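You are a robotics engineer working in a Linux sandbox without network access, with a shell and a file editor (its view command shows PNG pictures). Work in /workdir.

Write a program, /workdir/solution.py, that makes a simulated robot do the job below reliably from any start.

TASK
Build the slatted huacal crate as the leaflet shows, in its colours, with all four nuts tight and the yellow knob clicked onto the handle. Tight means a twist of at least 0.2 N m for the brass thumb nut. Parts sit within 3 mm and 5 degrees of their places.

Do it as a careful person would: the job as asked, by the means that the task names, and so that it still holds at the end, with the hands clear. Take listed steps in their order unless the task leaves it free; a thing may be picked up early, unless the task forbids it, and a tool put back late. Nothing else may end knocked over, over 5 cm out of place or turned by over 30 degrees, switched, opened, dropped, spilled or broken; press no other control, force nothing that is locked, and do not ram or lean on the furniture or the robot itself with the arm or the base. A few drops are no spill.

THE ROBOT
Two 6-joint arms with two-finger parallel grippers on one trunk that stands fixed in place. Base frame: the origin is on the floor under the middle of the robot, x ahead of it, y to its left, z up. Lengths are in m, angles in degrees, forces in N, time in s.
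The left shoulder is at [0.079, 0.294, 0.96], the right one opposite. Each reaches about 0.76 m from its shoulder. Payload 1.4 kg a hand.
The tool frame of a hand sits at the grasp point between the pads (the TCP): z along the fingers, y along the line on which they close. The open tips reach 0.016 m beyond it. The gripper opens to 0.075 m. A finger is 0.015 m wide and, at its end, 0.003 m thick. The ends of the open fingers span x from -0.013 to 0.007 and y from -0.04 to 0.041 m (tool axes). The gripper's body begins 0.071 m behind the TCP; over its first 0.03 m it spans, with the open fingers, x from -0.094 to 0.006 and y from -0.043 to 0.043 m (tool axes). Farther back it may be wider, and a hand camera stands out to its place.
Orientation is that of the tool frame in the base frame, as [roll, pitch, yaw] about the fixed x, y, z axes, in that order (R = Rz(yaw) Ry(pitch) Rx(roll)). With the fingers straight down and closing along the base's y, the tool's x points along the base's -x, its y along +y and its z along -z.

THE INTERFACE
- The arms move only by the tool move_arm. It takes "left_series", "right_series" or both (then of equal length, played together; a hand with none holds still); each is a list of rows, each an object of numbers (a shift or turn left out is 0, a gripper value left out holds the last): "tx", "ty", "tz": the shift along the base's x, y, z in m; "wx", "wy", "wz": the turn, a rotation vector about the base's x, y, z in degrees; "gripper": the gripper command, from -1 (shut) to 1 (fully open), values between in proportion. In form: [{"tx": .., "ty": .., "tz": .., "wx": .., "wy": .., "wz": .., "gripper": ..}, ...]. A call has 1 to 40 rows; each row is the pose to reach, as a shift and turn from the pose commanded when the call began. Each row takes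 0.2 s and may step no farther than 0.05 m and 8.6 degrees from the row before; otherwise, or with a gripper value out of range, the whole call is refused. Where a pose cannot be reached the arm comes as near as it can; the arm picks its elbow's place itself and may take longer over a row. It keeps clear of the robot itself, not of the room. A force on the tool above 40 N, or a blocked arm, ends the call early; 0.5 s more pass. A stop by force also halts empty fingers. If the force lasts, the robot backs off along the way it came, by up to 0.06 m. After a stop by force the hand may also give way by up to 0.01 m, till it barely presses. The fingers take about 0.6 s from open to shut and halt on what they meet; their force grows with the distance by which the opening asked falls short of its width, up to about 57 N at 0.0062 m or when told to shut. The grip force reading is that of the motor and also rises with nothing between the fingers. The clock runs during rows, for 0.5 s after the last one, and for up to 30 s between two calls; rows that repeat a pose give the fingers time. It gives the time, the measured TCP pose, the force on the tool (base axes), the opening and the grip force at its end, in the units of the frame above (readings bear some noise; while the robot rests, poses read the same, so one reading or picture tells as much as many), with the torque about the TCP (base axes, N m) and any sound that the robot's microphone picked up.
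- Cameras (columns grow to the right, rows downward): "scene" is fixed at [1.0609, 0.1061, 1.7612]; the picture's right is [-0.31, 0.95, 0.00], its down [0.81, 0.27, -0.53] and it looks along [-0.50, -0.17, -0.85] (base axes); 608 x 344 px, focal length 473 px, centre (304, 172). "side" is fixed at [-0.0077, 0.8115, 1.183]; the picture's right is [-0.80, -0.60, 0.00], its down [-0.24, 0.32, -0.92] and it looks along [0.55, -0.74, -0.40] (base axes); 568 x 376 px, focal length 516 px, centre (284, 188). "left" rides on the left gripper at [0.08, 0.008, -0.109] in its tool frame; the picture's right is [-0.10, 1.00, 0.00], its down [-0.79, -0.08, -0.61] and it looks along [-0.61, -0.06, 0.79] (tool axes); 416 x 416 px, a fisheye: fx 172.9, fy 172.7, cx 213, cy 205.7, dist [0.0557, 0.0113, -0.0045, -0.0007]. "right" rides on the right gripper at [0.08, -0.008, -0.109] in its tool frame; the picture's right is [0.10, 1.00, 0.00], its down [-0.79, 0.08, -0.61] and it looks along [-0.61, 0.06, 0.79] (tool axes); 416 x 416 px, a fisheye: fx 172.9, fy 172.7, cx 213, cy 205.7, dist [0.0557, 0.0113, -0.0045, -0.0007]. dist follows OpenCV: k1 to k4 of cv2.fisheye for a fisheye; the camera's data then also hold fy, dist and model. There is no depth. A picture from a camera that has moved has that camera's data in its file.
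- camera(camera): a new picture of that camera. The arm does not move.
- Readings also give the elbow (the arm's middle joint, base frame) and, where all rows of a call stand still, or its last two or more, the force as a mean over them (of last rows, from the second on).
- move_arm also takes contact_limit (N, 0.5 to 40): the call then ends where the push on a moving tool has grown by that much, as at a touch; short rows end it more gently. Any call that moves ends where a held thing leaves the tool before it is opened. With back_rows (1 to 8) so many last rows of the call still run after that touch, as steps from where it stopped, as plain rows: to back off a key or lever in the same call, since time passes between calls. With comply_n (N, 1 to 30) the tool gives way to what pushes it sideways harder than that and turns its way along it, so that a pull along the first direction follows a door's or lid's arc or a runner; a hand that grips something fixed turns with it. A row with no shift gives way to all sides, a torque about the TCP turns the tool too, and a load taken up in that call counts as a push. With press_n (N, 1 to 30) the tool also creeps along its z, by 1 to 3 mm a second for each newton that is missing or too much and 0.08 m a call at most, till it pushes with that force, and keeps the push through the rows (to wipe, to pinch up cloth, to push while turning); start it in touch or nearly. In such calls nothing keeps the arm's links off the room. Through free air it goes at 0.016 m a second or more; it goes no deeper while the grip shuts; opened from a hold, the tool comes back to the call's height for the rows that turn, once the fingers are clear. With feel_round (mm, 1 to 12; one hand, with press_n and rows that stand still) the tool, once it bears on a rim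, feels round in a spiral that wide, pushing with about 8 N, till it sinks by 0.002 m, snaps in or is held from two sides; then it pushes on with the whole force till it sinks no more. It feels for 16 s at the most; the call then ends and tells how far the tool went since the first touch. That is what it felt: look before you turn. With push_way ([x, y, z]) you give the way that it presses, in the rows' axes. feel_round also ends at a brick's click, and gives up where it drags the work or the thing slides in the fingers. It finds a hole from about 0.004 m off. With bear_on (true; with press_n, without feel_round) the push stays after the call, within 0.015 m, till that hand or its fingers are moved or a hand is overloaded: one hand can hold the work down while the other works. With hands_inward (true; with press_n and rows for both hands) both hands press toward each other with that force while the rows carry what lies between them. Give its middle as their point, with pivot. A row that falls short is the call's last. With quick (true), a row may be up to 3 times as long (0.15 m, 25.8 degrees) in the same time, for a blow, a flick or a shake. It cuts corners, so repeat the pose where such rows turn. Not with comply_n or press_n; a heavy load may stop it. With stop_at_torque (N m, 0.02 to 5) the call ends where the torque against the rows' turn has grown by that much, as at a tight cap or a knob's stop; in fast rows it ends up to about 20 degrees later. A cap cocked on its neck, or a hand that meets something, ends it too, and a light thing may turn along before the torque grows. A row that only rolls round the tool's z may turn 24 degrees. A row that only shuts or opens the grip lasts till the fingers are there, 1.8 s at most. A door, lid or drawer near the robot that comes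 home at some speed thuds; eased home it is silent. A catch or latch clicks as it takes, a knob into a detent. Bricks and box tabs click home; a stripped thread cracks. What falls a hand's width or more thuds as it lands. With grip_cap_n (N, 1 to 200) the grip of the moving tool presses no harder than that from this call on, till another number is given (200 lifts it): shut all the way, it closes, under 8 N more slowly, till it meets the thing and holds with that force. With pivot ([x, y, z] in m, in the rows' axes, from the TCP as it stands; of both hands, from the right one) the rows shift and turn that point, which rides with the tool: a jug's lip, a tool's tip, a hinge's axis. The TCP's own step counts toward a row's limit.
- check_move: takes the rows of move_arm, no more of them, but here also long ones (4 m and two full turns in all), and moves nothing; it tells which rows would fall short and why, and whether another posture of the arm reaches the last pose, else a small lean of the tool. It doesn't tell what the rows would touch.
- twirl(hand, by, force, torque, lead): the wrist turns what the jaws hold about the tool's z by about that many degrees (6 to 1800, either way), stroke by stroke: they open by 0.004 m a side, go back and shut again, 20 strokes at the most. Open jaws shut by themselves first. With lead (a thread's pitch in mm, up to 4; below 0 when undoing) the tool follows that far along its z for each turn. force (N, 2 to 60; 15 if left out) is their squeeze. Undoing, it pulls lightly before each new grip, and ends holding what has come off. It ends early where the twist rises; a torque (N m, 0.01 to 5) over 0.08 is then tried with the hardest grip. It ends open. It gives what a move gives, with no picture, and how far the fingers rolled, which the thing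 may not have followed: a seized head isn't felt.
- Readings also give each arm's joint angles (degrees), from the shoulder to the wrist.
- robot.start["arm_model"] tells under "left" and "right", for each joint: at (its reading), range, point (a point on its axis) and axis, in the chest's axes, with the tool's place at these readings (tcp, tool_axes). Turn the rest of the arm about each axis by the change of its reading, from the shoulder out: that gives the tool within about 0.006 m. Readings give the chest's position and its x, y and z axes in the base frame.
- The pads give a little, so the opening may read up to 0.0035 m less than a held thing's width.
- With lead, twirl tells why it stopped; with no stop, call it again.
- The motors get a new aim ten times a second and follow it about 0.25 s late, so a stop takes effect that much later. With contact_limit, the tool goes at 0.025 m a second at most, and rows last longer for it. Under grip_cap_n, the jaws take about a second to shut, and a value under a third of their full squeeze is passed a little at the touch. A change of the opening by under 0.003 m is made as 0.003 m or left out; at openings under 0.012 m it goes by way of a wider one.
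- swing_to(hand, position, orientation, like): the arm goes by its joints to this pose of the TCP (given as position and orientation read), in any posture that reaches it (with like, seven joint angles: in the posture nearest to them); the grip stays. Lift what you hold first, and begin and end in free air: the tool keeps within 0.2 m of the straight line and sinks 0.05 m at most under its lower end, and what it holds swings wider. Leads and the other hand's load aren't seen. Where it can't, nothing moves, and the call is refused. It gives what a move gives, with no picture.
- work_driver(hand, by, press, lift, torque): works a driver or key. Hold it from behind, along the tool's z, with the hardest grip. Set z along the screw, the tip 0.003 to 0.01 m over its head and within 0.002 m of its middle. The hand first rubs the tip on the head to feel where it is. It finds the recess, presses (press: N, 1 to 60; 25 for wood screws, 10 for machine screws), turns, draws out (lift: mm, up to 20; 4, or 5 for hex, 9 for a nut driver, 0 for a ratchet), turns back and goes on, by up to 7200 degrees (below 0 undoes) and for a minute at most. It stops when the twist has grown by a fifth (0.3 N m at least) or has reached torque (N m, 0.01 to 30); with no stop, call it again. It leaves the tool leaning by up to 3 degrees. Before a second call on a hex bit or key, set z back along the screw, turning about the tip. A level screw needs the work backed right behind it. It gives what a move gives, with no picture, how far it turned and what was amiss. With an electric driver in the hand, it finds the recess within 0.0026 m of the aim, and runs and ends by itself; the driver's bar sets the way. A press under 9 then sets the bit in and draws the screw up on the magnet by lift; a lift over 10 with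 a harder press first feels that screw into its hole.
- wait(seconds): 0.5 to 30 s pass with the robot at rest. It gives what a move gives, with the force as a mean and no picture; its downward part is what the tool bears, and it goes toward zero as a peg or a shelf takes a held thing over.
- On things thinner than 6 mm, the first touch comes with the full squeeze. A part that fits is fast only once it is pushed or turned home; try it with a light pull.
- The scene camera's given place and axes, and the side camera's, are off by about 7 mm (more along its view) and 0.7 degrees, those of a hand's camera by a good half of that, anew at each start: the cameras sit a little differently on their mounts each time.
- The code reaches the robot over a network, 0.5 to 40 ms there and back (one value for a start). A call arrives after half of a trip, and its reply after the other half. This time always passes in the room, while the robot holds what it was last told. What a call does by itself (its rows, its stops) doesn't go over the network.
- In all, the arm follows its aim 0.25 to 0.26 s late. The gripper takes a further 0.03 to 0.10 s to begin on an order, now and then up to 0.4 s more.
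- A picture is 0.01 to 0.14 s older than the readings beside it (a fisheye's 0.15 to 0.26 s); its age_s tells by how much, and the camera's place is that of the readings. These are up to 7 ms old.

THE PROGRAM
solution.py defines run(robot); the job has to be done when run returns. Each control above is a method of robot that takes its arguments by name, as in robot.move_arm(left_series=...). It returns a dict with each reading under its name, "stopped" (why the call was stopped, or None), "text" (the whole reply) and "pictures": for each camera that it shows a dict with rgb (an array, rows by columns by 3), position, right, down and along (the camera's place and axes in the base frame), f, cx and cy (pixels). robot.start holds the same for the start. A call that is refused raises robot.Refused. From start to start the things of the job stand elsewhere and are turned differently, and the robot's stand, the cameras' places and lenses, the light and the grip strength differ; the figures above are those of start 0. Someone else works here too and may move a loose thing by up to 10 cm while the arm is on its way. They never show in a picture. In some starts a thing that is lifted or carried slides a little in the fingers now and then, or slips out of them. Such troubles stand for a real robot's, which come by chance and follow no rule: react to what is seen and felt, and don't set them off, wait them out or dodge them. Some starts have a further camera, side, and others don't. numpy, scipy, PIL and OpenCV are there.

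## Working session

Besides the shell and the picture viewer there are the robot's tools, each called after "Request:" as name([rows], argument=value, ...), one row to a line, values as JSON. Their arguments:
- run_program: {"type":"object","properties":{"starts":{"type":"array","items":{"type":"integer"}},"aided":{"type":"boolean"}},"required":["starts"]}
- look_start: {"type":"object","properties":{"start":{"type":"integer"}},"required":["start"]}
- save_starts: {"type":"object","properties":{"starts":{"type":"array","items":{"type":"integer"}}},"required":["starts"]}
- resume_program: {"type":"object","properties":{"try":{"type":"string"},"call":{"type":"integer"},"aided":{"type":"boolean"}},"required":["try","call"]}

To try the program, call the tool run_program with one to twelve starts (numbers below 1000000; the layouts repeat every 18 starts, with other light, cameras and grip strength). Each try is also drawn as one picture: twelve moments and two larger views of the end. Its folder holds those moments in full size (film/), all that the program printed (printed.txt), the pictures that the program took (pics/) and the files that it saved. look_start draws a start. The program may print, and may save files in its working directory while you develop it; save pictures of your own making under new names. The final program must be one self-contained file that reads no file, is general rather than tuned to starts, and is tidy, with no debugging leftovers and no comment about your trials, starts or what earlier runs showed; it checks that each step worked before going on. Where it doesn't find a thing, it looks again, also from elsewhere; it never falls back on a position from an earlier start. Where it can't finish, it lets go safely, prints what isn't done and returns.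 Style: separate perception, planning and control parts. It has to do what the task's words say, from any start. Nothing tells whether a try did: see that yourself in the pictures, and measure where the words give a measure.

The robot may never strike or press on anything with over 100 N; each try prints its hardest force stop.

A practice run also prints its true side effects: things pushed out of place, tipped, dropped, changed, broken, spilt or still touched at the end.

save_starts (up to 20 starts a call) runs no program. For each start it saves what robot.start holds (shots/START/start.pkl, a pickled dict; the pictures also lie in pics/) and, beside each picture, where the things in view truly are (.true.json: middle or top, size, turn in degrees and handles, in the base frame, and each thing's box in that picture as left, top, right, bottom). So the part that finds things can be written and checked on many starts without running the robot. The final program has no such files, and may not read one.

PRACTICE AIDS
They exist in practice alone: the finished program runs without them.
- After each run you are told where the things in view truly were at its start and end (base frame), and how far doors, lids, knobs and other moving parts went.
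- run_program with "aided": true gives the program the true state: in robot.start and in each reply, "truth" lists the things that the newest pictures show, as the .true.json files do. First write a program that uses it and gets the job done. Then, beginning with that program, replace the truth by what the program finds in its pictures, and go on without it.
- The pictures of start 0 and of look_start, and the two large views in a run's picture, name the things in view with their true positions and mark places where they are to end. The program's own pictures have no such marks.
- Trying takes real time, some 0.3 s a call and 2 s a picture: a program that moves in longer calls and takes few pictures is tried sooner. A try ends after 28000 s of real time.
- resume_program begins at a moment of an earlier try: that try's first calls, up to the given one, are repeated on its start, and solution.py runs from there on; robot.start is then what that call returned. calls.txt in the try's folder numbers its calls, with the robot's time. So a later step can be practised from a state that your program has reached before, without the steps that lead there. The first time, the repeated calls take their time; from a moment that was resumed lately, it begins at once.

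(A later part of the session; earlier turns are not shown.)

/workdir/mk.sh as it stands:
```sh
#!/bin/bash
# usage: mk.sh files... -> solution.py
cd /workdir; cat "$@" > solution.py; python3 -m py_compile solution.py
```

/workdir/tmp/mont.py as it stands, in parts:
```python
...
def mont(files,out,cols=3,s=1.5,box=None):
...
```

View /workdir/tmp/a.png

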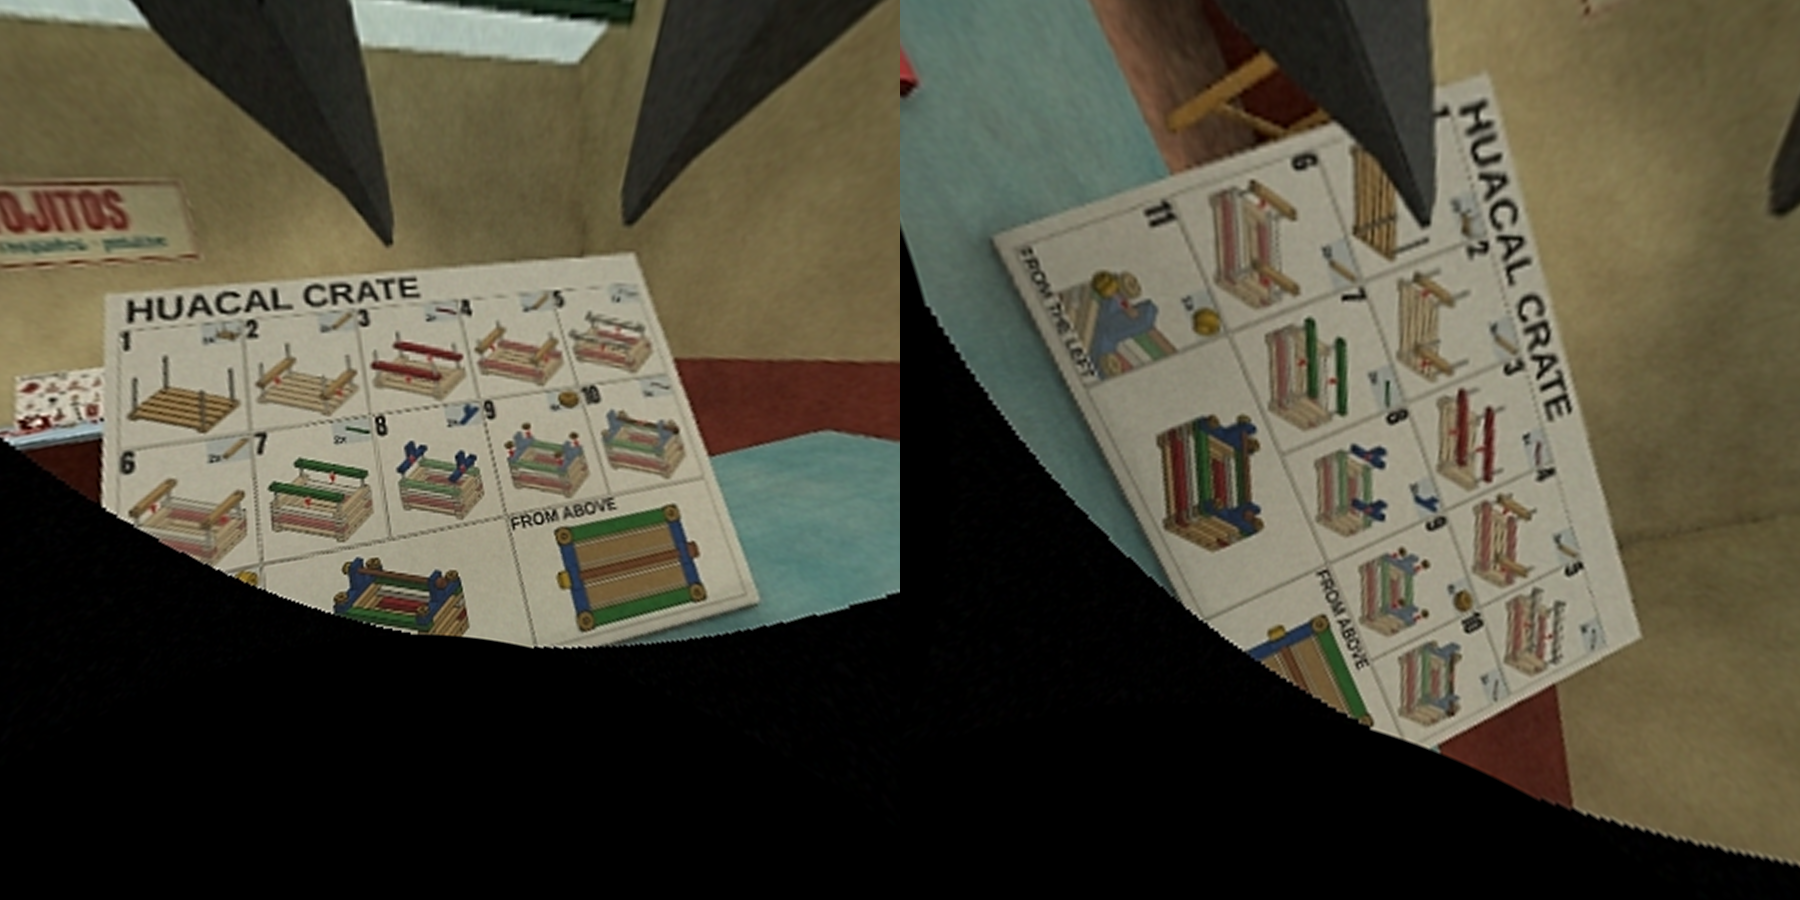

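View /workdir/tmp/b.png

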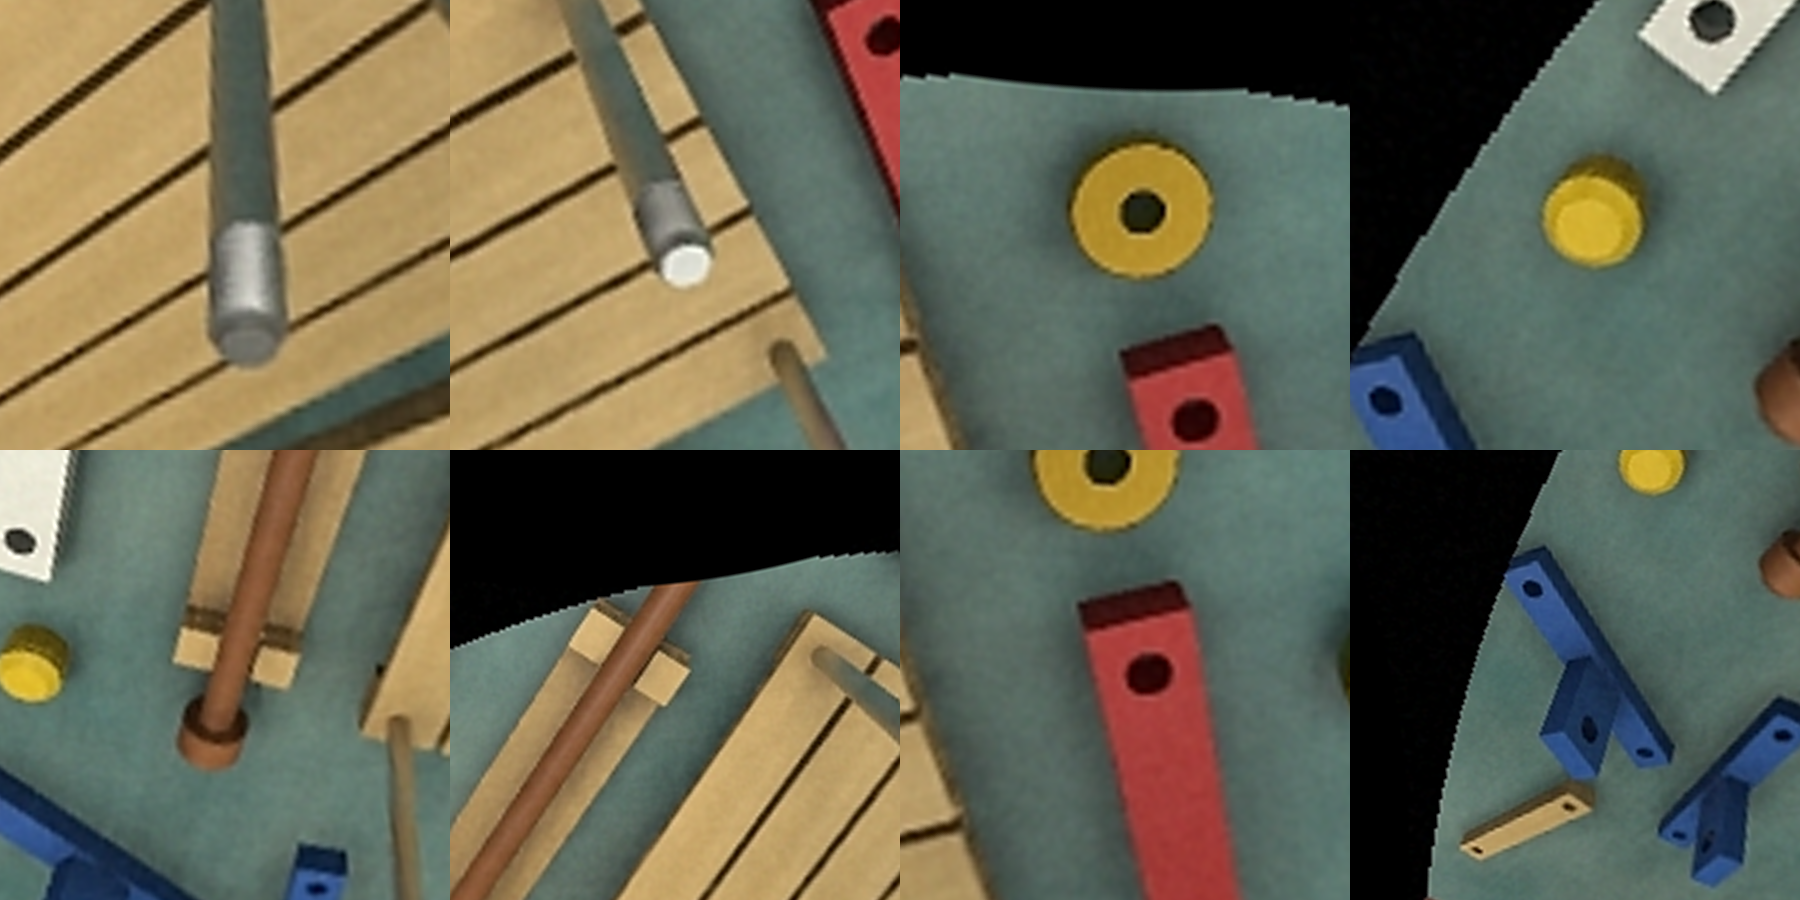

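```bash
cd /workdir
python3 - <<'E'
import cv2, numpy as np
# colour samples: table, top faces, side faces in several starts
import json
exec(open('/workdir/src/a_geometry.py').read())
for s in [0,1,3,4,5,8,10,13]:
  for cam in ['scene']:
    im=cv2.imread(f'/workdir/shots/{s}/pics/000_{cam}.png')[...,::-1]
    th=json.load(open(f'/workdir/shots/{s}/pics/000_{cam}.true.json'))['things']
    o={}
    for t in th:
        b=t['box']; c=im[(b[1]+b[3])//2,(b[0]+b[2])//2]
        o.setdefault(t['name'].split()[0],[]).append(c)
    print(s,{k:np.median(v,0).astype(int).tolist() for k,v in o.items()})
im=cv2.imread('/workdir/runs/004_start1/pics/029_left.png')[...,::-1]
print(im[75,222:250].T)
im=cv2.imread('/workdir/runs/004_start1/pics/024_left.png')[...,::-1]
print(im[105:130,190].T)
E
```

```text
0 {'huacal': [214, 178, 123], 'short': [195, 159, 101], 'red': [183, 63, 58], 'white': [222, 215, 194], 'green': [80, 144, 74], 'blue': [29, 52, 85], 'wooden': [138, 94, 65]}
1 {'huacal': [219, 184, 130], 'short': [188, 154, 101], 'red': [177, 58, 53], 'white': [218, 210, 190], 'green': [71, 135, 64], 'blue': [24, 43, 69], 'wooden': [70, 40, 16]}
3 {'huacal': [236, 204, 150], 'short': [200, 169, 114], 'red': [178, 111, 100], 'white': [124, 126, 112], 'green': [97, 163, 97], 'blue': [16, 34, 55], 'wooden': [57, 32, 8]}
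4 {'huacal': [217, 189, 136], 'short': [206, 179, 122], 'red': [189, 70, 70], 'white': [238, 242, 233], 'green': [85, 166, 92], 'blue': [26, 51, 86], 'wooden': [85, 56, 30]}
5 {'huacal': [214, 180, 122], 'short': [170, 146, 101], 'red': [174, 58, 54], 'white': [196, 195, 177], 'green': [73, 141, 68], 'blue': [18, 37, 59], 'wooden': [108, 71, 45]}
8 {'huacal': [239, 215, 154], 'short': [227, 200, 145], 'red': [210, 87, 85], 'white': [247, 255, 250], 'green': [98, 184, 102], 'blue': [22, 41, 66], 'wooden': [148, 107, 71]}
10 {'huacal': [204, 187, 127], 'short': [151, 139, 97], 'red': [181, 73, 74], 'white': [224, 242, 239], 'green': [79, 169, 93], 'blue': [27, 57, 96], 'wooden': [112, 81, 53]}
13 {'huacal': [188, 163, 103], 'short': [185, 161, 104], 'red': [177, 66, 60], 'white': [217, 223, 203], 'green': [73, 146, 72], 'blue': [21, 40, 69], 'wooden': [94, 74, 45]}
[[ 75  70  71  75  84 111 156 163 167 166 169 167 169 173 169 168 168 172
  173 168 169 167 167 168 158 126  94  85]
 [ 86  82  83  80  69  62  71  63  64  65  65  63  63  66  62  61  61  66
   67  63  62  61  62  63  66  71  79  90]
 [ 79  76  77  72  62  55  66  59  60  60  61  61  60  63  61  59  58  61
   63  60  58  57  58  60  64  67  76  88]]
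[[104  99  99  96  94  85  82 217 220 217 221 218 218 218 216 216 220 218
  217 215 222 193 112  78  86]
 [122 120 119 114 111 100  91 220 218 216 218 215 215 216 214 214 216 215
  213 213 223 198 121  91 103]
 [118 113 111 108 104  92  80 206 203 199 202 200 199 198 198 197 199 197
  197 197 207 182 109  84  97]]
```

```bash
cd /workdir; python3 - <<'E'
import cv2, numpy as np, sys
sys.path.insert(0,'tmp'); from mont import mont
r='runs/004_start1/pics/'
ims=[]
for f in ['029','035','037']:
    im=cv2.imread(r+f+'_left.png')[175:345,95:335].astype(np.float32)
    im=np.clip(255*(im/160)**0.7,0,255).astype(np.uint8)
    im=cv2.resize(im,None,fx=3.75,fy=3.75,interpolation=cv2.INTER_CUBIC)
    for u in range(100,335,20): cv2.putText(im,str(u),(int((u-95+.5)*3.75)-12,12),0,.4,(0,0,255),1); cv2.line(im,(int((u-95+.5)*3.75),14),(int((u-95+.5)*3.75),22),(0,0,255))
    for v in range(180,345,20): cv2.putText(im,str(v),(10,int((v-175+.5)*3.75)+4),0,.4,(0,0,255),1); cv2.line(im,(0,int((v-175+.5)*3.75)),(8,int((v-175+.5)*3.75)),(0,0,255))
    ims.append(im)
im=cv2.imread('shots/0/pics/000_side.png')[0:170,230:470].astype(np.float32); im=np.clip(255*(im/160)**0.7,0,255).astype(np.uint8)
ims.append(cv2.resize(im,None,fx=3.75,fy=3.75,interpolation=cv2.INTER_CUBIC))
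mont(ims,'tmp/a.png',2,1)
E
```

```text
(no output)
```

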